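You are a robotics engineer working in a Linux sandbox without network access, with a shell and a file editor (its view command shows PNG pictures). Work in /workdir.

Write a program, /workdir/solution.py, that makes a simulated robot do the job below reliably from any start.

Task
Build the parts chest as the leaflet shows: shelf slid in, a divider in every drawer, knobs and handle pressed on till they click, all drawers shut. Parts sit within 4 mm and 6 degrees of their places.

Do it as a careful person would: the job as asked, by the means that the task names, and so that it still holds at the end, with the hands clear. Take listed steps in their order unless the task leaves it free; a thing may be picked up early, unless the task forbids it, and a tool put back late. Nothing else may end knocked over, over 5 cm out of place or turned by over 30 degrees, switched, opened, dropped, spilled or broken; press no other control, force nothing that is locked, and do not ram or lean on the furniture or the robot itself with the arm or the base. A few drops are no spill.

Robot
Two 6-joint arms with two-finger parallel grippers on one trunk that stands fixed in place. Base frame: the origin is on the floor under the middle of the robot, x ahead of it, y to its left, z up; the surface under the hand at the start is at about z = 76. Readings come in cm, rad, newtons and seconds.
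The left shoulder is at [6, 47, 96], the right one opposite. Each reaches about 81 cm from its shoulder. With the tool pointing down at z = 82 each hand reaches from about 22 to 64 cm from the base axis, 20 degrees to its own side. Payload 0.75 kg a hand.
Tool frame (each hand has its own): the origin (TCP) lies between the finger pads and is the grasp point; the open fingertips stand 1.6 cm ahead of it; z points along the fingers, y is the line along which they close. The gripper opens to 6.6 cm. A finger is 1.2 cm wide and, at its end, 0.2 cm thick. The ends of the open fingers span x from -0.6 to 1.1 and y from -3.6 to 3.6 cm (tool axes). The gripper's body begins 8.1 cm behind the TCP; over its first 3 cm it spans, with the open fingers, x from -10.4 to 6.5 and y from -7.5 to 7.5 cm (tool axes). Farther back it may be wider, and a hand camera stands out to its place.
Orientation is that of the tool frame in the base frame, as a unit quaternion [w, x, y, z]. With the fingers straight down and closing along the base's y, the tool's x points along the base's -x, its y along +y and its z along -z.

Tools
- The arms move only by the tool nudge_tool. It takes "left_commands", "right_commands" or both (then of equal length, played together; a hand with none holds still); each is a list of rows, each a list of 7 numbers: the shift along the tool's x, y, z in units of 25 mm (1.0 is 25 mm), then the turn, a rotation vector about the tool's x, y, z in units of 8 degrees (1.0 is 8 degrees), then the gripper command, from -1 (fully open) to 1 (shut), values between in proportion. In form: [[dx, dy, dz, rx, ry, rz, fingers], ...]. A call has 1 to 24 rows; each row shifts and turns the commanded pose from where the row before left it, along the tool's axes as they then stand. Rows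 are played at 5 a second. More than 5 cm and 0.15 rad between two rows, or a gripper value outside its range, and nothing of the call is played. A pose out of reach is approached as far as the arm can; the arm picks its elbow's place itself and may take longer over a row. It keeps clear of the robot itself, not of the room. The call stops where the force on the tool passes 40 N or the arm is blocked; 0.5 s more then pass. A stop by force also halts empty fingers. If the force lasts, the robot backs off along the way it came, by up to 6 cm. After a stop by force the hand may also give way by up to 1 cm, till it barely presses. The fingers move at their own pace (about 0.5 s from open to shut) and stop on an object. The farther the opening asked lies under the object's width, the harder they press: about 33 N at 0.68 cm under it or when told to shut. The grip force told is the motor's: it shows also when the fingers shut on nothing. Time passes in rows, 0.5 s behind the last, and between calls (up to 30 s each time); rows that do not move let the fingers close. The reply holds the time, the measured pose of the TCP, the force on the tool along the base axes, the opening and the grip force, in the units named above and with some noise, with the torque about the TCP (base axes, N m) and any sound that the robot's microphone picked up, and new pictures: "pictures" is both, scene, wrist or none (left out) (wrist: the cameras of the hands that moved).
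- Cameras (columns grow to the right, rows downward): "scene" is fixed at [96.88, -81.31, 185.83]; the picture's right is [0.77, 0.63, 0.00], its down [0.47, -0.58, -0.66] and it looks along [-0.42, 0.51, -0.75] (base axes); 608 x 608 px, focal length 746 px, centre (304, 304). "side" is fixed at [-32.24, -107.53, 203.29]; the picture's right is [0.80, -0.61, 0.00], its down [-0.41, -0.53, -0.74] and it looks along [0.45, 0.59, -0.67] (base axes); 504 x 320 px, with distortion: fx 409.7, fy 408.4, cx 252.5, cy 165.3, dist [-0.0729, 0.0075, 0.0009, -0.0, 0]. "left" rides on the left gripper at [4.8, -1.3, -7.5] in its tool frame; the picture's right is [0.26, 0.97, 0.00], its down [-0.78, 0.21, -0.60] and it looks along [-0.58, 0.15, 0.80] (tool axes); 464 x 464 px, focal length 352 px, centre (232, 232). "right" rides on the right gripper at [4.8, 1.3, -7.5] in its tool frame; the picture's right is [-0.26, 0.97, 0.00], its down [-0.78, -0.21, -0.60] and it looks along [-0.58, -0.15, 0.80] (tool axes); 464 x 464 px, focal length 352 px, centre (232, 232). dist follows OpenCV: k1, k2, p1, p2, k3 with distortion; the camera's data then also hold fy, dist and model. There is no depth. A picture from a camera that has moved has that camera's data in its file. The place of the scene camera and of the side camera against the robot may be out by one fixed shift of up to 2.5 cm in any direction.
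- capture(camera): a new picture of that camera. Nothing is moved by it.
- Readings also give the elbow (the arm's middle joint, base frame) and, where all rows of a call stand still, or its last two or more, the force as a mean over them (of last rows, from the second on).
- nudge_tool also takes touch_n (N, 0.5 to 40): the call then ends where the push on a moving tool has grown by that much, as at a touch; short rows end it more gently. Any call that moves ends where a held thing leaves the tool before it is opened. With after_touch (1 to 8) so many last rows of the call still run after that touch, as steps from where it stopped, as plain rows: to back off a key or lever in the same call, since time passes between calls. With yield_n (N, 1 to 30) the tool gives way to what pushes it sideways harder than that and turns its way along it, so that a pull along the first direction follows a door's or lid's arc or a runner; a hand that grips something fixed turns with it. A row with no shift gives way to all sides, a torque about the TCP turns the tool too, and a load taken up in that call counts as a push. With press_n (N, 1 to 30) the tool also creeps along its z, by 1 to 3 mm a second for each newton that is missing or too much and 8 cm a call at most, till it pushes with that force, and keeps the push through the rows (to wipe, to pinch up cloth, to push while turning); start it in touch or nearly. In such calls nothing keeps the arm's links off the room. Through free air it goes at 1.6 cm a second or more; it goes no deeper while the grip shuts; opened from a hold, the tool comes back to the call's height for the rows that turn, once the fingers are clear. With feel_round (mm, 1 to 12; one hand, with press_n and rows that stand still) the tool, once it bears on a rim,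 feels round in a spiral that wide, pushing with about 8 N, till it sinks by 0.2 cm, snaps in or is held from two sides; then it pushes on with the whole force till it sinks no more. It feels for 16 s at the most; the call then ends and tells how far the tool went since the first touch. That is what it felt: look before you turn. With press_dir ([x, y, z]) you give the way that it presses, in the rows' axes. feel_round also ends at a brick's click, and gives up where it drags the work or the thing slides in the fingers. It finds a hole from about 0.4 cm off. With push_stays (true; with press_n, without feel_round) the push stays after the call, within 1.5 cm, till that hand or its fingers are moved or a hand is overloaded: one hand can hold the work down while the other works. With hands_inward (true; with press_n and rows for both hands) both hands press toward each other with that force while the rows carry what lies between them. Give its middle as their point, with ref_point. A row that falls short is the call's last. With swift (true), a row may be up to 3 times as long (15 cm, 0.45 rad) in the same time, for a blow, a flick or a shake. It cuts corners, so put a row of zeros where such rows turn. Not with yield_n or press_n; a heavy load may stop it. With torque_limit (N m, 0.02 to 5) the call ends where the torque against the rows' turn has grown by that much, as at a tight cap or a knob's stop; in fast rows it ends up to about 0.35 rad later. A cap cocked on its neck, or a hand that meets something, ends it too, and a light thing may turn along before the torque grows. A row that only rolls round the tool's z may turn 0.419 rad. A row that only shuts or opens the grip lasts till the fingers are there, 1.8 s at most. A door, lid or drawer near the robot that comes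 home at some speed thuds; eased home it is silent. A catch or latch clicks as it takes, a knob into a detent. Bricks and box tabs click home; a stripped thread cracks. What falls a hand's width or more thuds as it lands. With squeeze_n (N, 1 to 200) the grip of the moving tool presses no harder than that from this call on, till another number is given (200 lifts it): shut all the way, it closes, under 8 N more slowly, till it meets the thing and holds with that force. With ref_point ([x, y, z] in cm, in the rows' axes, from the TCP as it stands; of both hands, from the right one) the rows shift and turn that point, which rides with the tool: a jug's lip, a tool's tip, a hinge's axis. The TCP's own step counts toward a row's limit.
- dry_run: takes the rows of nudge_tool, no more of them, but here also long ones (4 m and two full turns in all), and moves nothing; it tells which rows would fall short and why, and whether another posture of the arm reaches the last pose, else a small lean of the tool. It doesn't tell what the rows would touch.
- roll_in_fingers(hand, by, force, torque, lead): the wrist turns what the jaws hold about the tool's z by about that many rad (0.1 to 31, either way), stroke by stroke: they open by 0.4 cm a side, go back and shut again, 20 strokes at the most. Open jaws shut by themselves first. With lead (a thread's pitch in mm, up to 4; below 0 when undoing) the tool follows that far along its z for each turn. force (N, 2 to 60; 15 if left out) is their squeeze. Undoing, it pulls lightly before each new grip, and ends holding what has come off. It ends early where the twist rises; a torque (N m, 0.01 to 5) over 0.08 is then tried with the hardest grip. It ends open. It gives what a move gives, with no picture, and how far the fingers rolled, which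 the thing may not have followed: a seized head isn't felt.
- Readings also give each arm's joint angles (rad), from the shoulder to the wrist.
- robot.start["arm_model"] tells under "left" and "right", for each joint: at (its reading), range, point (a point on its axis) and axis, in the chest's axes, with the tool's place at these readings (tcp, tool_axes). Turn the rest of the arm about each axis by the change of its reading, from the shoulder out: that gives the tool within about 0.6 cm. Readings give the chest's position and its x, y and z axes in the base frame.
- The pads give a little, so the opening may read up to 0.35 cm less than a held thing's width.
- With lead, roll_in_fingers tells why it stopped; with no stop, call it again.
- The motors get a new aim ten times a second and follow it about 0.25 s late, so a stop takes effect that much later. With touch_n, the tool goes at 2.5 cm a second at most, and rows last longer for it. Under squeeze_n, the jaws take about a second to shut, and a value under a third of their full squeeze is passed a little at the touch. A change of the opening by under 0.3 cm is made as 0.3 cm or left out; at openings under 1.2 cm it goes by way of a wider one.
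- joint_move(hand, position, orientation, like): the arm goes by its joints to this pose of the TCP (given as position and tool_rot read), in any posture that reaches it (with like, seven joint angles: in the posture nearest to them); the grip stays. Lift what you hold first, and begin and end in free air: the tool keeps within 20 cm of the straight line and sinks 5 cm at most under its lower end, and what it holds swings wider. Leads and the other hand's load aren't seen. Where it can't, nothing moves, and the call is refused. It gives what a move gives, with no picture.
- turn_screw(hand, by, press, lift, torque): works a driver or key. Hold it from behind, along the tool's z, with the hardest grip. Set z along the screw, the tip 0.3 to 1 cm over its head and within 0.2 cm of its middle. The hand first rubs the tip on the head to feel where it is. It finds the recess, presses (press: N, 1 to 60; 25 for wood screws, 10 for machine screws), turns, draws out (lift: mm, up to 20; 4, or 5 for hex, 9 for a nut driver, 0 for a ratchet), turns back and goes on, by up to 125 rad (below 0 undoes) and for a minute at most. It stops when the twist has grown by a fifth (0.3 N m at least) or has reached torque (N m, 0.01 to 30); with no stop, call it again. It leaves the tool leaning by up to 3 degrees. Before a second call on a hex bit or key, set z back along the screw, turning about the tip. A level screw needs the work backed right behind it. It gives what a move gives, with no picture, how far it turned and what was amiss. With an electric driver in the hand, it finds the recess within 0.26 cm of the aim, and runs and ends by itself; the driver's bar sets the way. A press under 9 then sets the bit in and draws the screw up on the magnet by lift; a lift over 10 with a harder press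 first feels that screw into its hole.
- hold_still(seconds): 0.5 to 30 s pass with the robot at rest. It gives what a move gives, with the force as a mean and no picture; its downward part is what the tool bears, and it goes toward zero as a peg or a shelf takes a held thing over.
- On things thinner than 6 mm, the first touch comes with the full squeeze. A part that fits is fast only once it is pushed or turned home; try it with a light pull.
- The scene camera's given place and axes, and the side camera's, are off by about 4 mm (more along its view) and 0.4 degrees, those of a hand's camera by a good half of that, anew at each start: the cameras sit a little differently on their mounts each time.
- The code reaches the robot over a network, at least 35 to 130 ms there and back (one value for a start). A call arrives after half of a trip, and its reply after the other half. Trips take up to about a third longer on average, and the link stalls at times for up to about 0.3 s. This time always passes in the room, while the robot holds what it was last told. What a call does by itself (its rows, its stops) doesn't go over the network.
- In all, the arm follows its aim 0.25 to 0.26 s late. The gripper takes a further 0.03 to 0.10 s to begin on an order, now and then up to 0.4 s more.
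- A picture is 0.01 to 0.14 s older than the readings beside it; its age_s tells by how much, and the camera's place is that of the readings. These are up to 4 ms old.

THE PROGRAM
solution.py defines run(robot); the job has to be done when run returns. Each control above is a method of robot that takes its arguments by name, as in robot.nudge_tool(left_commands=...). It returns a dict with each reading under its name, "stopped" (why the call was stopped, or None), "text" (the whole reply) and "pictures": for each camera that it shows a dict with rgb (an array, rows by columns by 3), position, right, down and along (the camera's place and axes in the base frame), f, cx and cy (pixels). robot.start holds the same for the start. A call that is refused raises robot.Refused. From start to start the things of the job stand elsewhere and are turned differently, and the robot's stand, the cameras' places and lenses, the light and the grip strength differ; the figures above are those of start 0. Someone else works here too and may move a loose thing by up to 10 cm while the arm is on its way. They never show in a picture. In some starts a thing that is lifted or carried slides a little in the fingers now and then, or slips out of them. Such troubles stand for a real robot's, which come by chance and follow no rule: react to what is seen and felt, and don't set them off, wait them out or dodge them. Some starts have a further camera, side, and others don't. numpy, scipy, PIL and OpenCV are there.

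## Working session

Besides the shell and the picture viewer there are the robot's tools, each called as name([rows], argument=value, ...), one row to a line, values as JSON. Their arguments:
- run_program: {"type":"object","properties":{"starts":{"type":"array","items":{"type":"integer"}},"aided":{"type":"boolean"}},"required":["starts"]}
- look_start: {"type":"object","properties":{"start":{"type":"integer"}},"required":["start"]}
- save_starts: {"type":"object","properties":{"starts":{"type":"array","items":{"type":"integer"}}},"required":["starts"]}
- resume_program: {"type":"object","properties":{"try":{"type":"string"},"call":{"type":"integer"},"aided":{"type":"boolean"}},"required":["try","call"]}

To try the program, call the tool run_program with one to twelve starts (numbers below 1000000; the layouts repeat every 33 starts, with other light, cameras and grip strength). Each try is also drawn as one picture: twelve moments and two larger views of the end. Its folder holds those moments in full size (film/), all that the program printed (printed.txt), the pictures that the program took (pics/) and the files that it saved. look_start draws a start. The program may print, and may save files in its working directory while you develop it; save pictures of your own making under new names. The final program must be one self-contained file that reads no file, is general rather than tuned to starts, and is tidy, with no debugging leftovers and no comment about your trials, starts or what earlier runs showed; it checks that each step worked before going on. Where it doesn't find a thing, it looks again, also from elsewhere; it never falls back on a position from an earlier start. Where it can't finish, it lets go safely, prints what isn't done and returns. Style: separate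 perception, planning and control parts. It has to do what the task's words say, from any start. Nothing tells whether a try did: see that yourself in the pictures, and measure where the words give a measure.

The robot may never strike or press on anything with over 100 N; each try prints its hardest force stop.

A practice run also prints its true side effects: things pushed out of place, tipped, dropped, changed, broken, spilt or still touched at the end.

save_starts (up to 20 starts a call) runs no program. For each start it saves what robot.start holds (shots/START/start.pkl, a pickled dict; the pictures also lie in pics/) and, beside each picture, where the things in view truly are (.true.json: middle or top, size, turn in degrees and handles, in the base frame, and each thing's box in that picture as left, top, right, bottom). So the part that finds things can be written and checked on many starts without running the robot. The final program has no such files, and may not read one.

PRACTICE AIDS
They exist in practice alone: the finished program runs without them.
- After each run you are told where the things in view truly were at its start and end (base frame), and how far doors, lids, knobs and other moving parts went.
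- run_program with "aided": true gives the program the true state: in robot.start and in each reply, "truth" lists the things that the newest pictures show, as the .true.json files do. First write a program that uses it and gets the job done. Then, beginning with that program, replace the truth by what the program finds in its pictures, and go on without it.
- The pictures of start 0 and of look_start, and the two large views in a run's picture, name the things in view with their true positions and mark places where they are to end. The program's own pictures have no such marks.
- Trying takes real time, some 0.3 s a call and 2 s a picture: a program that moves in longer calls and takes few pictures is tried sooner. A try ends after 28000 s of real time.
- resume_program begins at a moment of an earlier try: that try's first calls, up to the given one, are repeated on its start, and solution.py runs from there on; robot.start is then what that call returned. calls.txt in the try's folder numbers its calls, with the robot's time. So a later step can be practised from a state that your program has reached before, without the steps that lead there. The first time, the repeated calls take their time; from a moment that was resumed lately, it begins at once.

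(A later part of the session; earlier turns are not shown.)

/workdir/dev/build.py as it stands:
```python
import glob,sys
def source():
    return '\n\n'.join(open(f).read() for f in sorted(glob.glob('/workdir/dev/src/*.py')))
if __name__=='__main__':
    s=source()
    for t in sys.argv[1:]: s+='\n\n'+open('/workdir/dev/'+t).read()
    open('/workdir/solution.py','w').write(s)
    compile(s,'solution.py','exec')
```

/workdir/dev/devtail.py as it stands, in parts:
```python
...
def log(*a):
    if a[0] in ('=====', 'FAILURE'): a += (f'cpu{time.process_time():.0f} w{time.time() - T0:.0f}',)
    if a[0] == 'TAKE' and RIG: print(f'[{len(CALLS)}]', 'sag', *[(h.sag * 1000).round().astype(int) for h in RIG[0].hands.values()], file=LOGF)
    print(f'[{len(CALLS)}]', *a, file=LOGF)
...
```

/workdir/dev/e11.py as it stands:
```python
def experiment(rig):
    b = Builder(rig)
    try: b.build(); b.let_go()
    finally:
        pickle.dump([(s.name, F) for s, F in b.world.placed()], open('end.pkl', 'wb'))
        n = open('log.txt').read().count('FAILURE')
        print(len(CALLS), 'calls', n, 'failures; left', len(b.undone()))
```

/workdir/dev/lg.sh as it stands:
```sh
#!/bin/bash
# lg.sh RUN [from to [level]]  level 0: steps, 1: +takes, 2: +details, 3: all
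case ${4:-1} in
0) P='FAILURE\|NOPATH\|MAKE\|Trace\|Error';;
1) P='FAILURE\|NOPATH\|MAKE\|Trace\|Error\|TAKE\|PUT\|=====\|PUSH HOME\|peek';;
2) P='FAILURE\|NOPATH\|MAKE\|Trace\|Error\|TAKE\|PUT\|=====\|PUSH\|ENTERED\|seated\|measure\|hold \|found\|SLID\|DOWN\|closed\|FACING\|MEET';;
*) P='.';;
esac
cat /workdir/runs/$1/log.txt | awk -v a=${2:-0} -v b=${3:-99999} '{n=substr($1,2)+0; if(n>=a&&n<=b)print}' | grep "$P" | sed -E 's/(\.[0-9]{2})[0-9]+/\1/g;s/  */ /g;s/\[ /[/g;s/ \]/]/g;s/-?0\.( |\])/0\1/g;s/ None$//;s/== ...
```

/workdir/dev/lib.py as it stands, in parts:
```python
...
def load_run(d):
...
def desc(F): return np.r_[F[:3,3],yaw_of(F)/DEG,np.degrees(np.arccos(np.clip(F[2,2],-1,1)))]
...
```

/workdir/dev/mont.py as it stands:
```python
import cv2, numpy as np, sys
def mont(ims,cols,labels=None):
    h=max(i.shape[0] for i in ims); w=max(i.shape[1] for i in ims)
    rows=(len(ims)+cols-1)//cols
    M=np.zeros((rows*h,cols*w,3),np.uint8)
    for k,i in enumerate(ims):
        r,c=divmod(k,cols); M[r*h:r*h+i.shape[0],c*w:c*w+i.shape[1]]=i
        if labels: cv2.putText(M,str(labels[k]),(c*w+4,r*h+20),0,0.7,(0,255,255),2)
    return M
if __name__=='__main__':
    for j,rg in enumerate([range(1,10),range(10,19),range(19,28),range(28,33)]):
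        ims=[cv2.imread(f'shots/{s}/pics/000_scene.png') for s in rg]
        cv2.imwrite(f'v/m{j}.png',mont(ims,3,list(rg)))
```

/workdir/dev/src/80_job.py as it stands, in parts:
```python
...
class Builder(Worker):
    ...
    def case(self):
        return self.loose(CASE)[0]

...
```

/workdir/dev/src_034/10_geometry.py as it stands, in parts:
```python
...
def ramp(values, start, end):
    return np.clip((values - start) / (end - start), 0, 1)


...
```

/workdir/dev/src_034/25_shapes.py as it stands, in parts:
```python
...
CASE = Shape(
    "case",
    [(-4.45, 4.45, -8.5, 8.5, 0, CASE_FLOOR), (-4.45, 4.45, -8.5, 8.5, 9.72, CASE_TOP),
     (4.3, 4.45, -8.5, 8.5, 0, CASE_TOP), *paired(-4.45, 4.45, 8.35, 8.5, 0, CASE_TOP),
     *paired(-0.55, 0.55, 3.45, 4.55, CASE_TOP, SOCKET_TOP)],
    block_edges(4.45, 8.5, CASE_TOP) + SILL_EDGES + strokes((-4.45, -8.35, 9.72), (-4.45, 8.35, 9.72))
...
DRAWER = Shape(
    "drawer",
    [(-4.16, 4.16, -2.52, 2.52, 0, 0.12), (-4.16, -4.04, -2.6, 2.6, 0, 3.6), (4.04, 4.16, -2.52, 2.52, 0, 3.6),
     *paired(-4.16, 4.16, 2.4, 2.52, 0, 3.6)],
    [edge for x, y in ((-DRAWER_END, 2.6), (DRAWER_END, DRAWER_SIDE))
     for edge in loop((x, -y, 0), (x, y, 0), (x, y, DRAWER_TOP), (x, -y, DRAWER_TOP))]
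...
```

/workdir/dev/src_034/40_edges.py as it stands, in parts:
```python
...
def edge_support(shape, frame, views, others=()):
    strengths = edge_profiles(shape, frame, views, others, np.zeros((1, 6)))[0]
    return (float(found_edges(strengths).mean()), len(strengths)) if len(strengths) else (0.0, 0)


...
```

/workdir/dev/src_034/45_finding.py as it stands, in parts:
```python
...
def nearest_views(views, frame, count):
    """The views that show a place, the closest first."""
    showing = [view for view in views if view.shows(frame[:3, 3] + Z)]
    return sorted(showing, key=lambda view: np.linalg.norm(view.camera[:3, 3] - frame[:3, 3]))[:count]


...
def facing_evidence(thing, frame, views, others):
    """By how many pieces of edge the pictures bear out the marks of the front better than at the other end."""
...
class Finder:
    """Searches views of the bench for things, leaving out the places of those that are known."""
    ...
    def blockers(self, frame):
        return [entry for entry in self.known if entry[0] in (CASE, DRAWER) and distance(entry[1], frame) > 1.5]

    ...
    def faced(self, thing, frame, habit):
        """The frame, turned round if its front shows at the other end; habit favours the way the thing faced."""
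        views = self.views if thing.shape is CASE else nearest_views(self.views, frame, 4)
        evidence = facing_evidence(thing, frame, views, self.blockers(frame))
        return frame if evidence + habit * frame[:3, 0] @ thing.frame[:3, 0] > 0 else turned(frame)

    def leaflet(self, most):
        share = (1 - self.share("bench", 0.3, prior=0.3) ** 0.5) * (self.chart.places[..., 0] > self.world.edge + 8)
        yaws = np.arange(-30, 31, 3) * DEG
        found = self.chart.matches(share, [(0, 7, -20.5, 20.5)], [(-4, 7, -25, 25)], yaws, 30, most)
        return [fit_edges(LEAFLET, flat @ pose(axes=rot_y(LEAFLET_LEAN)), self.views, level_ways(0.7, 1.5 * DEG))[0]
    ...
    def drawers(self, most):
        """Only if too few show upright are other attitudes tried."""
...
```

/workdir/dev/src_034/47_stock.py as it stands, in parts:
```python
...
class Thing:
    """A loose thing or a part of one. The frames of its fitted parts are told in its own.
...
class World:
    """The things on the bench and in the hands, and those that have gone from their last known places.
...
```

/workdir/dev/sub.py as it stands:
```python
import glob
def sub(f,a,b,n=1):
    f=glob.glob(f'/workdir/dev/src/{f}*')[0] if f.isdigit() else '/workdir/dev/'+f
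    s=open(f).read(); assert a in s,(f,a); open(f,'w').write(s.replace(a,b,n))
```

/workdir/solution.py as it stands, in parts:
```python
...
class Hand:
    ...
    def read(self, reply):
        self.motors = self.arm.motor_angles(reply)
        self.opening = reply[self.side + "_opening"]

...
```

```bash
cd /workdir/dev; cat src/40*; ls; W=170 ./lg.sh 035_start413 40 110 2 | head -80
```

```text
# ---------------------------------------------------------------------------
# Perception: fitting a shape's edges to pictures
# ---------------------------------------------------------------------------

PROFILE = np.arange(-40, 41)
RANDOM = np.random.default_rng(0)
BEARINGS = [*np.eye(3), *-np.eye(3), *map(unit, itertools.product((-1, 1), repeat=3))]


class Solids:
    """The boxes of several placed shapes, for rays and distances."""

    def __init__(self, placed):
        placed = list(placed)
        self.centres = np.reshape([point for shape, frame in placed for point in apply(frame, shape.centres)], (-1, 3))
        self.halves = np.reshape([half - shape.inset for shape, _ in placed for half in shape.halves], (-1, 3))
        self.axes = np.reshape([frame[:3, :3] for shape, frame in placed for _ in shape.halves], (-1, 3, 3))

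    def local(self, points, chosen=slice(None)):
        return (points[None] - self.centres[chosen, None]) @ self.axes[chosen]

    def hide(self, eye, points, slack=0.04):
        """Which points lie behind a box as seen from the eye."""
        start = self.local(eye[None])
        ways = self.local(points) - start + 1e-9
        halves = np.maximum(self.halves - slack, 0.02)[:, None]
        first, second = (-halves - start) / ways, (halves - start) / ways
        enter, leave = np.minimum(first, second).max(2), np.maximum(first, second).min(2)
        return np.any((enter < leave) & (enter < 0.995) & (leave > 0), axis=0)


def lump_outlines(lumps, view):
    """Places and spans of the outlines of round bodies; the nearer ones hide the farther."""
    points, spans, hulls = [], [], []
    for lump in sorted(lumps, key=lambda cloud: np.linalg.norm(cloud.mean(0) - view.camera[:3, 3])):
        pixels = view.project(lump)[0].astype(np.float32)
        order = cv2.convexHull(pixels, returnPoints=False).ravel()
        for first, second in zip(order, np.roll(order, 1)):
            middle = tuple(map(float, (pixels[first] + pixels[second]) / 2))
            if all(cv2.pointPolygonTest(hull, middle, True) < -1 for hull in hulls):
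                points.append((lump[first] + lump[second]) / 2)
                spans.append(lump[second] - lump[first])
        hulls.append(pixels[order])
    return np.array(points), np.array(spans)


def seen_pieces(shape, frame, view, solids):
    """Places and spans of the pieces of a shape's edges that a picture can show."""
    eye = view.camera[:3, 3]
    points, spans = apply(frame, shape.points), shape.spans @ frame[:3, :3].T
    across = cross(spans, points - eye)
    points = points + across * (shape.radii / (np.linalg.norm(across, axis=1) + 1e-9))[:, None]
    if shape.lumps:
        outline = lump_outlines([apply(frame, lump) for lump in shape.lumps], view)
        points, spans = np.vstack([points, outline[0]]), np.vstack([spans, outline[1]])
    seen = view.shows(points) | view.shows_in_hand(points)
    seen[seen] = ~solids.hide(eye, points[seen])
    return points[seen], spans[seen]


def edge_profiles(shape, frame, views, others, ways):
    """For each piece of edge: how edge-like the picture is across it, and how the ways of moving shift it.

    Shifts are in steps of the profile, which are a pixel or less apart for small ways.
    """
    solids = Solids(list(others) + [(shape, frame)] * shape.opaque)
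    strengths, slopes, steps = [np.zeros((0, len(PROFILE)))], [np.zeros((0, len(ways)))], [np.zeros(0)]
    for view in views:
        points, spans = seen_pieces(shape, frame, view, solids)
        pixels = view.project(points)[0]
        along = view.project(points + spans / 2)[0] - view.project(points - spans / 2)[0]
        lengths = np.linalg.norm(along, axis=1)
        long = lengths > 1.5
        if not long.any():
            continue
        points, pixels, along = points[long], pixels[long], along[long]
        normals = along[:, ::-1] * (1, -1) / lengths[long, None]
        moves = ways[:, None, :3] + cross(ways[:, None, 3:], (points - frame[:3, 3])[None])
        slope = 100 * np.sum((view.project(points + moves / 100)[0] - pixels) * normals, axis=2).T
        step = np.maximum(0.4, np.linalg.norm(slope, axis=1) * 2.5 / PROFILE[-1])
        samples = (pixels[:, None, None] + (normals * step[:, None])[:, None, None] * PROFILE[:, None]
                   + along[:, None, None] * np.linspace(-0.4, 0.4, 5)[:, None, None]).astype(np.float32)
        samples = samples.reshape(-1, len(PROFILE), 2)
        tones = cv2.remap(view.tones, samples, None, cv2.INTER_LINEAR, borderMode=cv2.BORDER_REPLICATE)
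        change = np.gradient(tones.reshape(len(points), 5, -1, 3).mean(1), axis=1)
        contrast = np.linalg.norm(change * shape.emphasis, axis=2) / np.minimum(step, 1.0)[:, None]
        clear = cv2.remap(view.clear, samples, None, cv2.INTER_NEAREST).reshape(len(points), 5, -1).min(1)
        clear[~view.shows(points)] = 1
        strengths.append(np.where(clear > 0, contrast / (contrast + 0.06), 0.3))
        slopes.append(slope / step[:, None])
        steps.append(step)
    return np.vstack(strengths).astype(np.float32), np.vstack(slopes), np.concatenate(steps)


def sample_profiles(strengths, shifts):
    """Each profile's strength at a number of shifts."""
    rows = np.broadcast_to(np.arange(len(strengths), dtype=np.float32)[:, None], shifts.shape)
    return cv2.remap(strengths, (shifts + PROFILE[-1]).astype(np.float32), np.ascontiguousarray(rows),
                     cv2.INTER_LINEAR, borderMode=cv2.BORDER_REPLICATE)


def best_move(strengths, slopes, count):
    """The mix of the ways of moving that lays the pieces on the strongest edges, by an annealed search."""
    size = slopes.shape[1]
    curvature = slopes.T @ slopes / len(slopes)
    guesses = np.vstack([np.zeros(size), RANDOM.normal(size=(3 * count, size))])
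    for blur in (4.0, 2.8, 2.0, 1.4, 1.0, 0.7, 0.4, 0.2, 0.1):
        smooth = cv2.GaussianBlur(strengths, (0, 1), max(blur / 2, 0.5))
        scores = sample_profiles(smooth, slopes @ guesses.T).sum(0) - 0.15 * np.sum(guesses ** 2, axis=1)
        best = guesses[np.argsort(-scores)[:count // 16]]
        stride = np.linalg.cholesky(np.linalg.inv(curvature * size / blur ** 2 + np.eye(size) * 16 / blur))
        guesses = np.vstack([best, np.repeat(best, 15, axis=0) + RANDOM.normal(size=(15 * len(best), size)) @ stride.T])
    return best.mean(0)


def fit_edges(shape, frame, views, ways, others=(), rounds=(1.0, 0.25), count=320):
    """Lays a shape onto its edges in the pictures.

    ways are the twists, one standard deviation long, by which it may be off. Returns the pose,
    the share of the visible pieces that found an edge, and the number of those pieces.
    """
    ways = np.array(ways, float)
    for scale in rounds:
        strengths, slopes, _ = edge_profiles(shape, frame, views, others, ways * scale)
        if len(slopes) < 6:
            return frame, 0.0, 0
        frame = nudged(frame, best_move(strengths, slopes, count) @ ways * scale)
    return (frame, *edge_support(shape, frame, views, others))


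def found_edges(strengths):
    """For each profile, how clearly it has an edge in its middle, from 0 to 1."""
    here = strengths[:, PROFILE[-1] - 2:PROFILE[-1] + 3].max(1)
    return np.clip((here - np.median(strengths, axis=1)) / 0.25, 0, 1)


def edge_support(shape, frame, views, others=()):
    strengths = edge_profiles(shape, frame, views, others, np.zeros((1, 6)))[0]
    return (float(found_edges(strengths).mean()), len(strengths)) if len(strengths) else (0.0, 0)


def fit_widely(shape, frame, views, ways, others=()):
    """Like fit_edges, but a poor fit is tried again from farther off."""
    fit = fit_edges(shape, frame, views, ways, others)
    if fit[1] >= 0.86 or fit[2] < 12:
        return fit
    _, spreads, axes = np.linalg.svd(np.array(ways)[:, :3])
    wider = [fit_edges(shape, shifted(frame, 3.5 * spreads * bearing @ axes), views, ways, others)
             for bearing in BEARINGS]
    wider.append(fit_edges(shape, frame, views, ways, others, (2.2, 0.6, 0.2), 640))
    return max((wide for wide in wider if wide[1] > fit[1] + 0.08 and wide[2] > 0.6 * fit[2]),
               key=lambda wide: wide[1], default=fit)


def fit_together(sightings):
    """The one mix of ways that best explains several sightings (shape, frame, view, others, ways).

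    Each sighting tells how the same ways show in it. Also returns the support and the count of each.
    """
    measured, qualities = [], []
    for shape, frame, view, others, ways in sightings:
        fitted, support, count = fit_widely(shape, frame, [view], np.linalg.qr(ways, mode="r"), others)
        log("  sighting", shape.name, view.arm.side, dd(frame, fitted), round(support, 2), count)
        shot("s", view, [(shape, fitted)])
        qualities.append((support, count))
        if support > 0.5:
            strengths, slopes, steps = edge_profiles(shape, fitted, [view], others, np.eye(6) / 1000)
            rows = slopes * (1000 / 1.5 * steps * found_edges(strengths))[:, None]
            measured.append((rows @ ways.T, rows @ difference(frame, fitted)))
    mix, trust = np.zeros(len(sightings[0][4])), np.ones(len(measured))
    for _ in range(6):
        mix = np.linalg.solve(np.eye(len(mix)) + sum(t * rows.T @ rows for t, (rows, _) in zip(trust, measured)),
                              0 * mix + sum(t * rows.T @ seen for t, (rows, seen) in zip(trust, measured)))
        trust = [1 / (1 + np.sum((rows @ mix - seen) ** 2) / 10) for rows, seen in measured]
    log("  trust", np.round(trust, 2), round(mix @ mix, 1))
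    return mix, qualities


def ways_about(ways, start, end):
    """Twists about one frame's origin, told about another's."""
    ways = np.array(ways, float)
    return np.c_[ways[:, :3] + cross(ways[:, 3:], end[:3, 3] - start[:3, 3]), ways[:, 3:]]


def free_ways(shift, turn):
    return np.diag([shift] * 3 + [turn] * 3)


def level_ways(shift, turn):
    return [np.r_[X * shift, 0, 0, 0], np.r_[Y * shift, 0, 0, 0], np.r_[0, 0, 0, Z * turn]]


def tilting_ways(lift, tilt):
    return [np.r_[Z * lift, 0, 0, 0], np.r_[0, 0, 0, X * tilt], np.r_[0, 0, 0, Y * tilt]]


def held_ways(shape, tool, frame, slide, swivel):
    """A thing between the pads may slide along them and swivel on them. The handle's rod also rolls between them."""
    x, y, z = tool[:3, :3].T
    turns = [x * DEG, y * swivel, z * DEG]
    if shape is HANDLE:
        rod = max(frame[:3, :3].T, key=lambda axis: abs(axis @ x))
        turns = [1.5 * rod * swivel, 2 * y * swivel, cross(rod, y) * DEG]
    lever = frame[:3, 3] - apply(tool, Z * 0.8)
    return ([np.r_[shift, 0, 0, 0] for shift in (x * slide, y * 0.04, z * slide)]
            + [np.r_[cross(turn, lever), turn] for turn in turns])
ba.py
base0.py
build.py
cal004.pkl
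cal31.pkl
crop.py
devtail.py
dv.py
e1.py
e10.py
e11.py
e2.py
e20.py
e3.py
e4.py
e5.py
e6.py
e7.py
e8.py
e9.py
ed.py
final.py
fit1.py
fit2.py
fv.py
fv2.py
holds.pkl
kin0.py
kn.py
kn2.py
kv.py
lay.py
lg.sh
lib.py
mont.py
plot.py
pv.py
show.py
show.sh
sim.py
simall.sh
simv.py
solution_034.py
src
src_023
src_024
src_025
src_027
src_028
src_029
src_032
src_033
src_034
src_pre_tidy
sub.py
sv.py
t.py
t1.py
t_al.py
t_al2.py
t_arr.py
t_aud.py
t_cal.py
t_cal2.py
t_cal3.py
t_calls.py
t_case.py
t_chk.py
t_clut.py
t_crop.py
t_dbg.py
t_de.py
t_div.py
t_drop.py
t_edge.py
t_en.py
t_end.py
t_entry.py
t_f413.py
t_face.py
t_find.py
t_h.py
t_h2.py
t_hd.py
t_hf.py
t_hf2.py
t_hm.py
t_hold.py
t_hold2.py
t_hold3.py
t_hold4.py
t_hr.py
t_hs.py
t_ht.py
t_hw.py
t_k.py
t_k2.py
t_k277.py
t_kn.py
t_kt.py
t_kv.py
t_kw.py
t_link.py
t_link2.py
t_lv.py
t_meet.py
t_mouth.py
t_ov.py
t_plan.py
t_plate.py
t_press.py
t_redo.py
t_right.py
t_rows.py
t_seat.py
t_sh.py
t_su.py
t_take.py
t_top.py
t_ud.py
t_ud2.py
t_w.py
t_when.py
t_wide.py
t_worlds.py
t_x.py
top.py
45 measure case [52.07 -10.4 76.27 -28.42 0.1] [0.03 -0.65 0.27 0.1 0 1.64] 0.5 36
45 FAILURE the case is not where it was fit_shelf>shift>carry>put>measure cpu15 w128
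68 found case [51. -9.74 76. 129.31 0] [-1.23 -0.61 0 0 0 159.37]
70 = fitting a shelf cpu18 w180
70 TAKE case right [0 -4. 10.07] 315.0 20 0.0 [51. -9.74 76. 129.31 0]
71 measure case [51.1 -9.47 76.01 130.83 0.03] [0.14 -0.25 0.01 -0.01 -0.03 1.52] 0.64 38
73 measure case [50.99 -9.53 76.25 129.92 0.31] [0.03 0.12 0.25 -0.08 0.29 -0.9] 0.78 42
81 closed 1.4
84 PUT case [50.25 -8. 76. 0 0]
93 measure case [50.75 -7.79 76. -4.37 0.14] [0.21 0.08 0 0.09 0.11 -4.12] 0.57 43
93 TAKE shelf right [-2.7 -2.79 0.59] 0 40 0 [67.56 -31.13 76.76 -17.23 8.12]
97 measure shelf [67.45 -31.12 76.94 -16.75 9.85] [-0.14 -0.03 0.16 0.2 1.86 0.55] 0.91 59
101 measure shelf [67.45 -31.09 76.93 -16.84 9.93] [0 0.02 0 -0.03 0.08 -0.08] 0.96 52
103 closed 0.12
106 hold shelf [0.07 -0.02 -0.01 -0.47 0.5 0.17] 0.84 29 1
```

```bash
cd /workdir/dev; cat t_f413.py; cat > ed.py <<'E'
from sub import sub
sub('45', '''        """The frame, turned round if its front shows at the other end; habit favours the way the thing faced."""
        views = self.views if thing.shape is CASE else nearest_views(self.views, frame, 4)
        evidence = facing_evidence(thing, frame, views, self.blockers(frame))
''', '''        """The frame, turned round if its front shows at the other end; habit favours the way the thing faced.

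        The worse the frame fits the pictures, the less they count against the habit.
        """
        views = self.views if thing.shape is CASE else nearest_views(self.views, frame, 4)
        support = edge_support(thing.shape, frame, views, self.blockers(frame))[0]
        evidence = facing_evidence(thing, frame, views, self.blockers(frame)) * (0.05 + ramp(support, 0.58, 0.74))
        log("faced", thing.shape.name, round(support, 2), round(evidence, 1), habit)
''')
E
python3 ed.py; grep -n "def ramp" -A3 src/*; grep -h "confirm case" ../runs/03[235]_*/log.txt 2>/dev/null | head -5; ls ../runs/035_start413; cat lg.sh
```

```text
from lib import *
D,arms,V=load_run('/workdir/runs/035_start413')
W=[v for v in V['tour'] if abs(v.call-68)<8]; print(len(W),{v.call for v in W})
f=Finder(W,World()); F=f.case(1)[0]; t=Thing(CASE); print(desc(F))
E=[facing_evidence(t,F,[v],[]) for v in W]; print(np.round(E,1),sum(E))
for G in (F,turned(F)): print(f.fit(CASE,G,level_ways(.2,2*DEG),8)[1:], edge_support(CASE_MARKS,G,W,[(CASE,G)]))
k=np.argsort(-np.abs(E))[:4]
cv2.imwrite('/workdir/v/a.png',mont([crop(W[i],apply(F,CASE.middle),13,300,[(CASE_MARKS,G)],.7,[(CASE,G)]) for G in (F,turned(F)) for i in k],4,[f'{E[i]:.0f}' for i in k]*2))
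src/10_geometry.py:114:def ramp(values, start, end):
src/10_geometry.py-115-    return np.clip((values - start) / (end - start), 0, 1)
src/10_geometry.py-116-
src/10_geometry.py-117-
[128] confirm case [-0.03 -0.05  0.   -0.   -0.   -0.18] 0.95 290
[131] confirm case [-0.11  0.02  0.   -0.    0.   -0.56] 0.93 339
[324] confirm case [-0.07 -0.07 -0.   -0.    0.   -0.14] 0.94 629
[493] confirm case [-0.01  0.    0.   -0.    0.   -0.  ] 0.93 628
[86] confirm case [-0.17  0.16  0.    0.    0.   -0.02] 0.96 334
calls.txt
dump.pkl
end.pkl
film
film.png
log.txt
pics
printed.txt
shots.bin
solution.py
#!/bin/bash
# lg.sh RUN [from to [level]]  level 0: steps, 1: +takes, 2: +details, 3: all
case ${4:-1} in
0) P='FAILURE\|NOPATH\|MAKE\|Trace\|Error';;
1) P='FAILURE\|NOPATH\|MAKE\|Trace\|Error\|TAKE\|PUT\|=====\|PUSH HOME\|peek';;
2) P='FAILURE\|NOPATH\|MAKE\|Trace\|Error\|TAKE\|PUT\|=====\|PUSH\|ENTERED\|seated\|measure\|hold \|found\|SLID\|DOWN\|closed\|FACING\|MEET';;
*) P='.';;
esac
cat /workdir/runs/$1/log.txt | awk -v a=${2:-0} -v b=${3:-99999} '{n=substr($1,2)+0; if(n>=a&&n<=b)print}' | grep "$P" | sed -E 's/(\.[0-9]{2})[0-9]+/\1/g;s/  */ /g;s/\[ /[/g;s/ \]/]/g;s/-?0\.( |\])/0\1/g;s/ None$//;s/===== /= /;s/^\[([0-9]+)\]/\1/' | cut -c1-${W:-140}
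```

```bash
cd /workdir/dev; cat > t_f2.py <<'E'
from lib import *
import sys
for run,call in [('035_start413',68),('035_start413',12),('035_start412',12),('035_start417',12),('035_start420',12)]:
    D,arms,V=load_run('/workdir/runs/'+run)
    W=[v for v in V['tour'] if abs(v.call-call)<12]
    w=World(); f=Finder(W,w); F=f.case(1)[0]; t=Thing(CASE)
    print(run,len(W),desc(F),edge_support(CASE,F,W,[]),facing_evidence(t,F,W,[]))
    t.frame=F; w.things.append(t)
    for G in f.drawers(6):
        vs=nearest_views(W,G,4); d=Thing(DRAWER)
        print('   ',np.round(edge_support(DRAWER,G,vs,f.blockers(G)),2),round(facing_evidence(d,G,vs,f.blockers(G)),1),end='')
    print()
E
sed -i 's/^for run/import builtins\nfor run/' t_f2.py; timeout 500 python3 t_f2.py 2>&1 | grep -v "^\[" | tail -20; cat /tmp/s0 /tmp/s1 | grep -vc " ok "; cat /tmp/s0 /tmp/s1 | wc -l
```

```text
035_start413 24 [ 51.    -9.74  76.   -50.69   0.  ] (0.526522159576416, 962) -64.16621962189676
    [  0.94 331.  ] 40.0    [  0.91 272.  ] 24.1    [  0.9 244. ] 34.1    [  0.89 267.  ] 24.3    [  0.88 332.  ] 32.6    [  0.86 350.  ] 33.1
035_start413 24 [53.35 -6.16 76.    9.29  0.  ] (0.8545048832893372, 1106) -63.68781185030938
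    [  0.91 299.  ] 38.2    [  0.93 262.  ] 28.9    [  0.89 322.  ] 37.2    [  0.89 264.  ] 25.3    [  0.87 347.  ] 30.3    [  0.88 275.  ] 27.4
035_start412 24 [ 56.09   1.6   76.   -13.56   0.  ] (0.963697612285614, 1323) 142.97775139868259
    [  0.98 313.  ] 41.4    [  0.97 307.  ] 33.8    [  0.97 267.  ] 30.2    [  0.97 223.  ] 26.5    [  0.95 339.  ] 30.8    [  0.97 244.  ] 29.8
035_start417 24 [58.86  8.43 76.   80.78  0.  ] (0.9529100656509399, 1049) 89.25397618293762
    [  0.97 334.  ] 38.1    [  0.92 328.  ] 29.1    [  0.93 289.  ] 34.8    [  0.93 346.  ] 36.4    [  0.91 276.  ] 24.0    [  0.88 350.  ] 25.6
035_start420 24 [ 52.84 -14.05  76.     2.3    0.  ] (0.8761711716651917, 981) -54.35373281836511
    [  0.95 312.  ] 33.0    [  0.95 305.  ] 25.4    [  0.95 251.  ] 29.7    [  0.94 314.  ] 34.2    [  0.92 330.  ] 39.7    [  0.91 269.  ] 23.1
0
25
```

```bash
cd /workdir/dev; pgrep -fa sim.py; cat /tmp/s0 /tmp/s1 | cut -c1-100 | tail -8; cat src/75*; cat src/60*
```

```text
20395 timeout 1500 python3 sim.py 0:16 a
20396 timeout 1500 python3 sim.py 16:33 b
20 cas3 she1 dra25 div6 kno8 han2 60s 772 ok room2 way1 lifts 2,2,2 H[9, 1, 15, 0, 6] E[6, 6]  
21 kno11 cas3 she1 dra36 div6 han1 71s 930 ok room2 way1 lifts 2,2,2 H[4, 12, 12, 0, 14] E[0, 3]  
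22 dra25 cas3 she1 div6 kno7 han2 55s 763 ok room1 way1 lifts 2,2,2 H[6, 9, 9, 0, 7] E[6, 6]  
23 cas3 she1 dra24 div6 kno8 han1 53s 745 ok room0 way0 lifts 2,2,2 H[10, 1, 10, 6, 3] E[0, 0]  
24 cas3 she1 div6 dra23 kno9 han1 56s 755 ok room1 way0 lifts 6,2,2 H[5, 2, 18, 0, 4] E[0, 2]  
25 cas3 she1 dra24 div6 kno7 han2 51s 734 ok room0 way0 lifts 2,2,2 H[5, 5, 19, 0, 1] E[0, 1]  
26 cas2 she1 div6 dra23 kno10 han2 47s 774 ok room0 way1 lifts 2,2 H[7, 3, 13, 0, 6] E[0, 6]  
27 she1 dra32 div6 han2 kno8 cas1 78s 821 ok room5 way0 lifts 2 H[14, 5, 15, 0, 4] E[0, 0]  
# ---------------------------------------------------------------------------
# Control: bringing a held part into its seat by sight
# ---------------------------------------------------------------------------

DITHER = [(0, 0), (0, 0), (0, 0), (1, 0), (-1, 0), (0, 1), (0, -1), (2, 0), (-2, 0)]
RIM_DEPTH = 0.1
# The share of a held part's edges that one of the two cameras has to find where they should be
LEAST_SUPPORTS = {SHELF: 0.74, DIVIDER: 0.64, KNOB: 0.64, DRAWER: 0.64, HANDLE: 0.5}


class Docking:
    """Steers the part in a hand to its seat on a target that stands on the bench or is in the other hand.

    way is the direction in which it goes in, tips are its foremost points and lead is their middle. The two
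    arms' ideas of the room differ a little: anchor is the target's frame as the part's own hand sees it.
    skew is how much farther along the camera's line of sight the part has been felt to be than it looks.
    """

    def __init__(self, worker, hand, target, seat, way, *tips):
        self.worker, self.hand, self.part, self.target = worker, hand, hand.held, target
        self.seat, self.way, self.tips, self.lead = seat, way, np.array(tips, float), np.mean(tips, axis=0)
        self.anchor, self.doubt, self.skew = target.frame, 2.0, 0 * Z
        self.other = worker.other(hand)
        self.watched = self.other.held is target

    def goal(self, offset):
        """The tool's pose with the part at an offset from its seat."""
        return self.anchor @ shifted(self.seat, offset - self.skew) @ inverse(self.hand.hold)

    def reaches(self, offset):
        return self.hand.arm.room(self.hand.arm.solve(self.goal(offset))) > 0

    def tip_offsets(self):
        """How far the tips are from their seated places, along the target's axes."""
        self.follow_target()
        here = inverse(self.anchor) @ self.hand.tool @ self.hand.hold
        return apply(here, self.tips) - apply(self.seat, self.tips) + self.skew

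    def offset(self):
        return self.tip_offsets().mean(0)

    def follow_target(self):
        if self.other.held is self.target:
            frame = self.other.tool @ self.other.hold
            self.anchor, self.target.frame = frame @ inverse(self.target.frame) @ self.anchor, frame

    def post_watcher(self, offsets, sights, bearings):
        """Sends the free hand to look at some points of the target, best along one of the bearings."""
        hand, watcher, worker = self.hand, self.other, self.worker
        tools = [self.goal(offset) for offset in offsets]
        blockers = Solids(worker.world.placed(self.part) + self.part.placed(tools[0] @ hand.hold)
                          + [(hand_shape(round(hand.opening, 1)), tools[0])])
        bodies = [body_balls(hand.arm, tool, hand.opening) for tool in [hand.tool] + tools]
        with contextlib.suppress(NoWay):
            goal = plan_watch(watcher.arm, worker.relief(), blockers, bodies, apply(self.anchor, sights),
                              [self.anchor[:3, :3] @ unit(bearing) for bearing in bearings])
            log("WATCH", dd(self.anchor, goal @ watcher.arm.mount)[:3])
            worker.go(watcher, goal, FULL_OPENING)
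            self.watched = True

    def sight(self, spread):
        """Measures the part and the target in the pictures of both hands; returns the pictures."""
        hand, other, part, target = self.hand, self.other, self.part, self.target
        views = self.worker.rig.look(*[hand, other][:1 + self.watched])
        self.follow_target()
        part.frame = hand.tool @ hand.hold
        slides = held_ways(part.shape, hand.tool, part.frame, 0.15, 2 * DEG)
        moves = (held_ways(target.shape, other.tool, target.frame, 0.15, 2 * DEG) if other.held is target
                 else level_ways(spread, 8 * spread * DEG) + tilting_ways(0.06, 0.15 * DEG))
        apart, none = free_ways(0.15 * self.doubt, 0.35 * DEG * self.doubt), np.zeros((6, 6))
        part_ways, target_ways = np.vstack([slides, none, none]), np.vstack([none, moves, none])
        anchor_ways = np.vstack([none, moves, ways_about(apart, part.frame, self.anchor)])
        sightings = []
        for view in views:
            if view.arm is hand.arm:
                pair = [(part.look, part.frame, part_ways), (target.look, self.anchor, anchor_ways)]
            else:
                pair = [(part.look, target.frame @ inverse(self.anchor) @ part.frame,
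                         np.vstack([slides, none, -apart])), (target.look, target.frame, target_ways)]
            others = self.worker.blockers(view, part, target)
            sightings += [(shape, frame, view, others + [before[:2]], ways)
                          for (shape, frame, ways), before in zip(pair, pair[::-1])]
        mix, qualities = fit_together(sightings)
        self.vet(views, qualities[::2], qualities[1::2])
        part.frame = nudged(part.frame, mix @ part_ways)
        target.frame, self.anchor = nudged(target.frame, mix @ target_ways), nudged(self.anchor, mix @ anchor_ways)
        if not self.watched:
            target.frame = self.anchor
        hand.hold = inverse(hand.tool) @ part.frame
        if other.held is target:
            other.hold = inverse(other.tool) @ target.frame
        self.doubt = max(0.5, self.doubt / 2)
        report(self, views)
        return views

    def vet(self, views, parts, targets):
        """Fails unless the part and the target show well; each has a support and a count for each view."""
        hand, other = self.hand, self.other
        best = max((support for support, count in parts if count >= 12), default=1.0)
        for view, part, target in zip(views, parts, targets):
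            holder, (support, count) = (hand, part) if view.arm is hand.arm else (other, target)
            poor = support < 0.5 or holder is hand and best < LEAST_SUPPORTS[self.part.shape]
            if holder.held and poor and count >= 12:
                self.worker.measure_hold(holder, view)
                raise Failure(f"the {holder.held.shape.name} has slid in the fingers")
        if other.held is self.target:
            seen = all(support > 0.72 for view, (support, _) in zip(views, targets) if view.arm is hand.arm)
        else:
            seen = any(support > 0.55 and count >= 10 for support, count in targets)
        if not seen:
            raise Failure(f"the {self.target.shape.name} is not seen where it was")

    def move(self, *offsets, step=0.8):
        self.follow_target()
        self.hand.bear([self.goal(offset) for offset in offsets], step)

    def steer(self, offset):
        """Moves the part to an offset from its seat, with its leading point exactly on the line."""
        self.follow_target()
        self.hand.steer(self.goal(offset), 0.06, 6, 0.8, apply(self.hand.hold, self.lead),
                        self.anchor[:3, :3] @ self.way, 0.6 * DEG)
        log("steer", self.offset() - offset)

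    def feel_depth(self, error):
        """Only one camera sees a knob, and judges its distance poorly: a pin that bears on the rim tells it better."""
        eye = apply(inverse(self.anchor) @ self.hand.tool, self.hand.arm.mount[:3, 3])
        ray = apply(self.seat, self.lead) + self.offset() - eye
        self.skew = self.skew + ray * np.clip(error, -0.15, 0.4) / (ray @ self.way)
        log("skew", self.skew)

    def attempts(self, mouth, entry, play):
        """Takes the leading point into the mouth, which lies that far before the seat, time after time.

        entry lists the points of its way in, told from the mouth; it is lined up at the first. Pauses whenever
        the leading point is seen well past the mouth and the tips are off their way by less than play.
        """
        sideways = np.array([axis for axis in np.eye(3) if axis @ self.way == 0])
        entry, door = np.array(entry, float), -mouth * self.way

        def astray():
            return np.linalg.norm((self.tip_offsets() - entry[-1] - (line - door) / 2) @ sideways.T, axis=1).max()

        def entered():
            self.sight(0.25)
            depth = (self.offset() - door) @ self.way
            log("ENTERED", round(depth, 2), "of", entry[-1] @ self.way, ((self.tip_offsets() - entry[-1]) @ sideways.T).ravel())
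            return depth > 0.5 * entry[-1] @ self.way and astray() < play

        for dither in DITHER:
            line = door + 0.4 * play * (dither @ sideways)
            for back, spread in ((0.5, 0.25), (0, 0.1)):
                self.sight(spread)
                self.steer(line + entry[0] - back * self.way)
            self.move(*line + entry[1:], step=0.4)
            inside = entered()
            if not inside and self.part.shape is HANDLE and astray() < play:
                self.hand.feel_round(self.anchor[:3, :3] @ self.way)
                inside = entered()
            if inside:
                yield
            elif self.part.shape is KNOB:
                self.feel_depth(RIM_DEPTH - (self.offset() - door) @ self.way)
            self.hand.move(self.goal(self.offset() - self.way * ((self.offset() - door) @ self.way + 1.2)), 0.8)
        raise Failure(f"the {self.part.shape.name} does not go in")

    def enter(self, mouth, entry, play):
        next(self.attempts(mouth, entry, play))

    def press(self, forces, twist=0.0):
        hands = [self.hand] + [self.other] * (self.other.held is self.target)
        point = apply(self.hand.tool @ self.hand.hold, self.lead)
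        return self.worker.press(hands, self.anchor[:3, :3] @ self.way, point, forces, twist)

    def leave(self, short, *retreat):
        """Lets go of the part, which is that much short of its seat, and draws the hand back by way of some offsets."""
        hand = self.hand
        self.worker.world.fit(self.part, self.target, self.seat, -short * self.way)
        stops = [hand.arm.within_reach(shifted(hand.tool, offset)) for offset in retreat]
        hand.refuge = stops[-1]
        hand.release()
        for stop in stops:
            hand.move(stop)
# ---------------------------------------------------------------------------
# Control: one hand, steered in its true pose against friction and sag
# ---------------------------------------------------------------------------

FRICTION_LAG = np.array([0.0045, 0.011, 0.0035, 0.004, 0.002, 0.004])
MOVE_COST = np.array([4.0, 10.0, 4.0, 4.0, 3.0, 2.0])
STIFFNESS = np.array([85.0, 180.0, 250.0, 45.0, 90.0, 20.0]) * 100
MAX_ROWS = 24


class Hand:
    """Keeps track of where a hand is and where its motors aim, and moves it.

    held is the thing in it, hold that thing's frame in the tool's and origin the pose at which it was lifted.
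    refuge is a pose in free air to which the hand can go straight back.
    """

    def __init__(self, rig, side, start):
        self.rig, self.side = rig, side
        self.arm = Arm(side, start)
        self.read(start)
        self.aim = self.motors.copy()
        self.sag, self.push, self.lead = np.zeros((3, 6))
        self.set_opening(self.opening)
        self.held = self.hold = self.grip = self.origin = self.refuge = None

    def read(self, reply):
        self.motors = self.arm.motor_angles(reply)
        self.opening = reply[self.side + "_opening"]

    @property
    def q(self):
        return self.motors + self.arm.offsets

    @property
    def tool(self):
        return self.arm.forward(self.q)

    @property
    def body(self):
        return body_balls(self.arm, self.tool, self.opening)

    def feels_thing(self):
        return max(0.03, self.grip.width - 0.45) < self.opening < self.grip.width + self.grip.slack + 0.25

    def joints_for(self, tools):
        q = self.arm.solve(np.array(tools))
        if np.any(self.arm.room(q) < -0.03):
            raise Failure(f"the {self.side} hand cannot reach {np.round(tools[-1][:3, 3], 1)}")
        return q

    def rows_through(self, aims):
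        """Rows that take the motors' aim through these joint angles."""
        rows, last = [], self.arm.forward(self.aim)
        for aim in aims:
            goal = self.arm.forward(aim)
            whole = difference(last, goal)
            parts = int(max(np.linalg.norm(whole[:3]) / 4.9, np.linalg.norm(whole[3:]) / 0.147)) + 1
            for _ in range(parts):
                step = np.r_[last[:3, :3].T @ whole[:3] / 2.5, last[:3, :3].T @ whole[3:] / (8 * DEG)]
                rows.append([*map(float, step / parts), self.fingers])
                last = nudged(last, whole / parts)
            self.aim = aim
        return rows

    def aims_along(self, path):
        """Motor aims for a path of true joint angles: each leads its joint by what friction holds back."""
        aims, last = [], self.q
        lead = np.clip(self.aim + self.sag - self.push - self.motors, -FRICTION_LAG, FRICTION_LAG)
        for q in path:
            moving = np.abs(q - last) > 0.0007
            lead = np.where(moving, FRICTION_LAG * np.sign(q - last), 0.6 * lead)
            aims.append(q - self.arm.offsets - self.sag + self.push + lead)
            last = np.where(moving, q, last)
        self.lead = lead
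        return aims

    def learn_sag(self, share):
        """Joints that were led to their place show by their miss how far they hang."""
        led = np.abs(self.lead) >= FRICTION_LAG
        self.sag += np.where(led, share, 0.0) * (self.motors - self.aim + self.lead - self.sag)

    def rows_along(self, legs):
        """Rows along legs of true tool poses, with a pause after each."""
        aims = iter(self.aims_along(self.joints_for(np.vstack(legs))))
        return [row for leg in legs for row in self.rows_through([next(aims) for _ in leg]) + self.still(1)]

    def follow(self, legs, **options):
        return self.rig.follow({self: legs}, **options)

    def move(self, goal, step=2.0, **options):
        return self.follow([straight(self.tool, goal, step)], **options)

    def bear(self, goals, step):
        """Moves through poses at which the hand may be held up, so that its misses tell nothing of its sag."""
        legs = [straight(start, end, step) for start, end in zip([self.tool, *goals], goals)]
        self.rig.run({self: self.rows_along(legs)})

    def still(self, count):
        return [[0.0] * 6 + [self.fingers]] * count

    def correction(self, goal, within, point, loose, turn):
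        """The cheapest change of the joints that takes a point of the tool to its place; None if it is there.

        Along the direction loose the point may be farther off.
        """
        scale = np.diag([0, 0, 0, 1 / turn, 1 / turn, 1 / turn])
        scale[:3, :3] = (np.eye(3) - 0.7 * np.outer(loose, loose)) / within
        here = self.tool @ pose(point)
        miss = scale @ difference(here, goal @ pose(point))
        if np.linalg.norm(miss[:3]) < 1 and np.linalg.norm(miss[3:]) < 1:
            return None
        slopes = scale @ self.arm.jacobian(self.q, here[:3, 3])
        return np.linalg.solve(slopes.T @ slopes + np.diag((6 * MOVE_COST) ** 2), slopes.T @ miss)

    def steer(self, goal, within, tries, step=2.0, point=FINGERTIP, loose=0 * Z, turn=1.0 * DEG):
        """Moves to a pose and corrects until a point of the tool is that near its place."""
        if distance(self.tool, goal) > 0.5:
            self.move(goal, step)
        for _ in range(tries):
            change = self.correction(goal, within, point, loose, turn)
            if change is None:
                return
            self.rig.run({self: self.rows_through(self.aims_along([self.q + change]))})
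            self.learn_sag(0.5)

    def rows_to_push(self, force, point):
        """Rows that offset the motors' aim so that the tool exerts a force at a point."""
        push = self.arm.jacobian(self.q, point)[:3].T @ force / STIFFNESS
        aims = [self.aim + (push - self.push) * share for share in (1 / 3, 2 / 3, 1)]
        self.push = push
        return self.rows_through(aims)

    def rows_to_twist(self, turn, point):
        """Rows that turn the tool to and fro about a point."""
        change = np.linalg.solve(self.arm.jacobian(self.q, point), np.r_[0, 0, 0, turn])
        return self.rows_through([self.aim + change * share for share in (0.5, 1, 0, -1, 0, 1, 0, -1, -0.5, 0)])

    def feel_round(self, way):
        """Presses lightly one way and circles until what the hand holds sinks in."""
        direction = [*map(float, way @ self.tool[:3, :3])]
        self.rig.play({self: self.still(2)}, press_n=9, feel_round=4, press_dir=direction)
        log("FEEL", extras(self.rig.robot.last))
        self.aim = self.motors.copy()

    def set_opening(self, width):
        self.fingers = float(np.clip(1 - 2 * width / FULL_OPENING, -1, 1))

    def open_to(self, width, **options):
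        self.set_opening(width)
        return self.rig.play({self: self.still(1)}, **options)

    def release(self):
        opening = max(self.grip.opening, self.opening + 0.7)
        self.held = self.hold = self.grip = None
        self.open_to(opening)

    def look(self):
        return self.rig.look(self)[0]

    def move_and_look(self, goal, step=2.0):
        return self.rig.views(self.move(goal, step, rest=1, pictures="wrist"))[0]


class Rig:
    """The robot with both its hands, and the count of the clicks that it has heard."""

    def __init__(self, robot):
        self.robot, self.clicks = robot, 0
        self.hands = {side: Hand(self, side, robot.start) for side in SIDES}

    def play(self, rows, pictures="none", **options):
        """Plays rows of one or both hands, in as many calls as that takes, until one is stopped."""
        count = max(map(len, rows.values()))
        rows = {hand: own + hand.still(count - len(own)) for hand, own in rows.items()}
        for first in range(0, count, MAX_ROWS):
            commands = {hand.side + "_commands": own[first:first + MAX_ROWS] for hand, own in rows.items()}
            last = first + MAX_ROWS >= count
            try:
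                reply = self.robot.nudge_tool(**commands, pictures=pictures if last else "none", **options)
            except self.robot.Refused as refusal:
                reply = dict(self.robot.hold_still(seconds=0.5), stopped=f"refused: {refusal}")
            self.clicks += "snap" in reply["text"]
            for hand in self.hands.values():
                hand.read(reply)
            if reply["stopped"] or "out of reach" in reply["text"]:
                for hand in rows:
                    hand.aim, hand.push = hand.motors.copy(), np.zeros(6)
                reply["stopped"] = reply["stopped"] or "out of reach"
                break
        return reply

    def run(self, rows, **options):
        """Plays rows that nothing should stop."""
        reply = self.play(rows, **options)
        if reply["stopped"]:
            raise Failure(reply["stopped"])
        return reply

    def follow(self, paths, rest=0, **options):
        """Moves one or both hands along legs of tool poses."""
        reply = self.run({hand: hand.rows_along(legs) + hand.still(rest) for hand, legs in paths.items()}, **options)
        for hand in paths:
            hand.learn_sag(0.7)
        return reply

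    def views(self, reply):
        return [View(reply["pictures"][side], hand.arm, hand.motors, hand.opening)
                for side, hand in self.hands.items() if side in reply["pictures"]]

    def look(self, *hands):
        return self.views(self.run({hand: hand.still(1) for hand in hands}, pictures="wrist"))
```

```bash
cd /workdir/dev; pkill -f sim.py; python3 build.py devtail.py e11.py; rm -rf src_036; cp -r src src_036; python3 -c "import ast;ast.parse(open('/workdir/solution.py').read())"; df -h /workdir | tail -1; du -sh /workdir/runs
```

```text
/dev/vda        252G   40G   43G  49% /
38G	/workdir/runs
```

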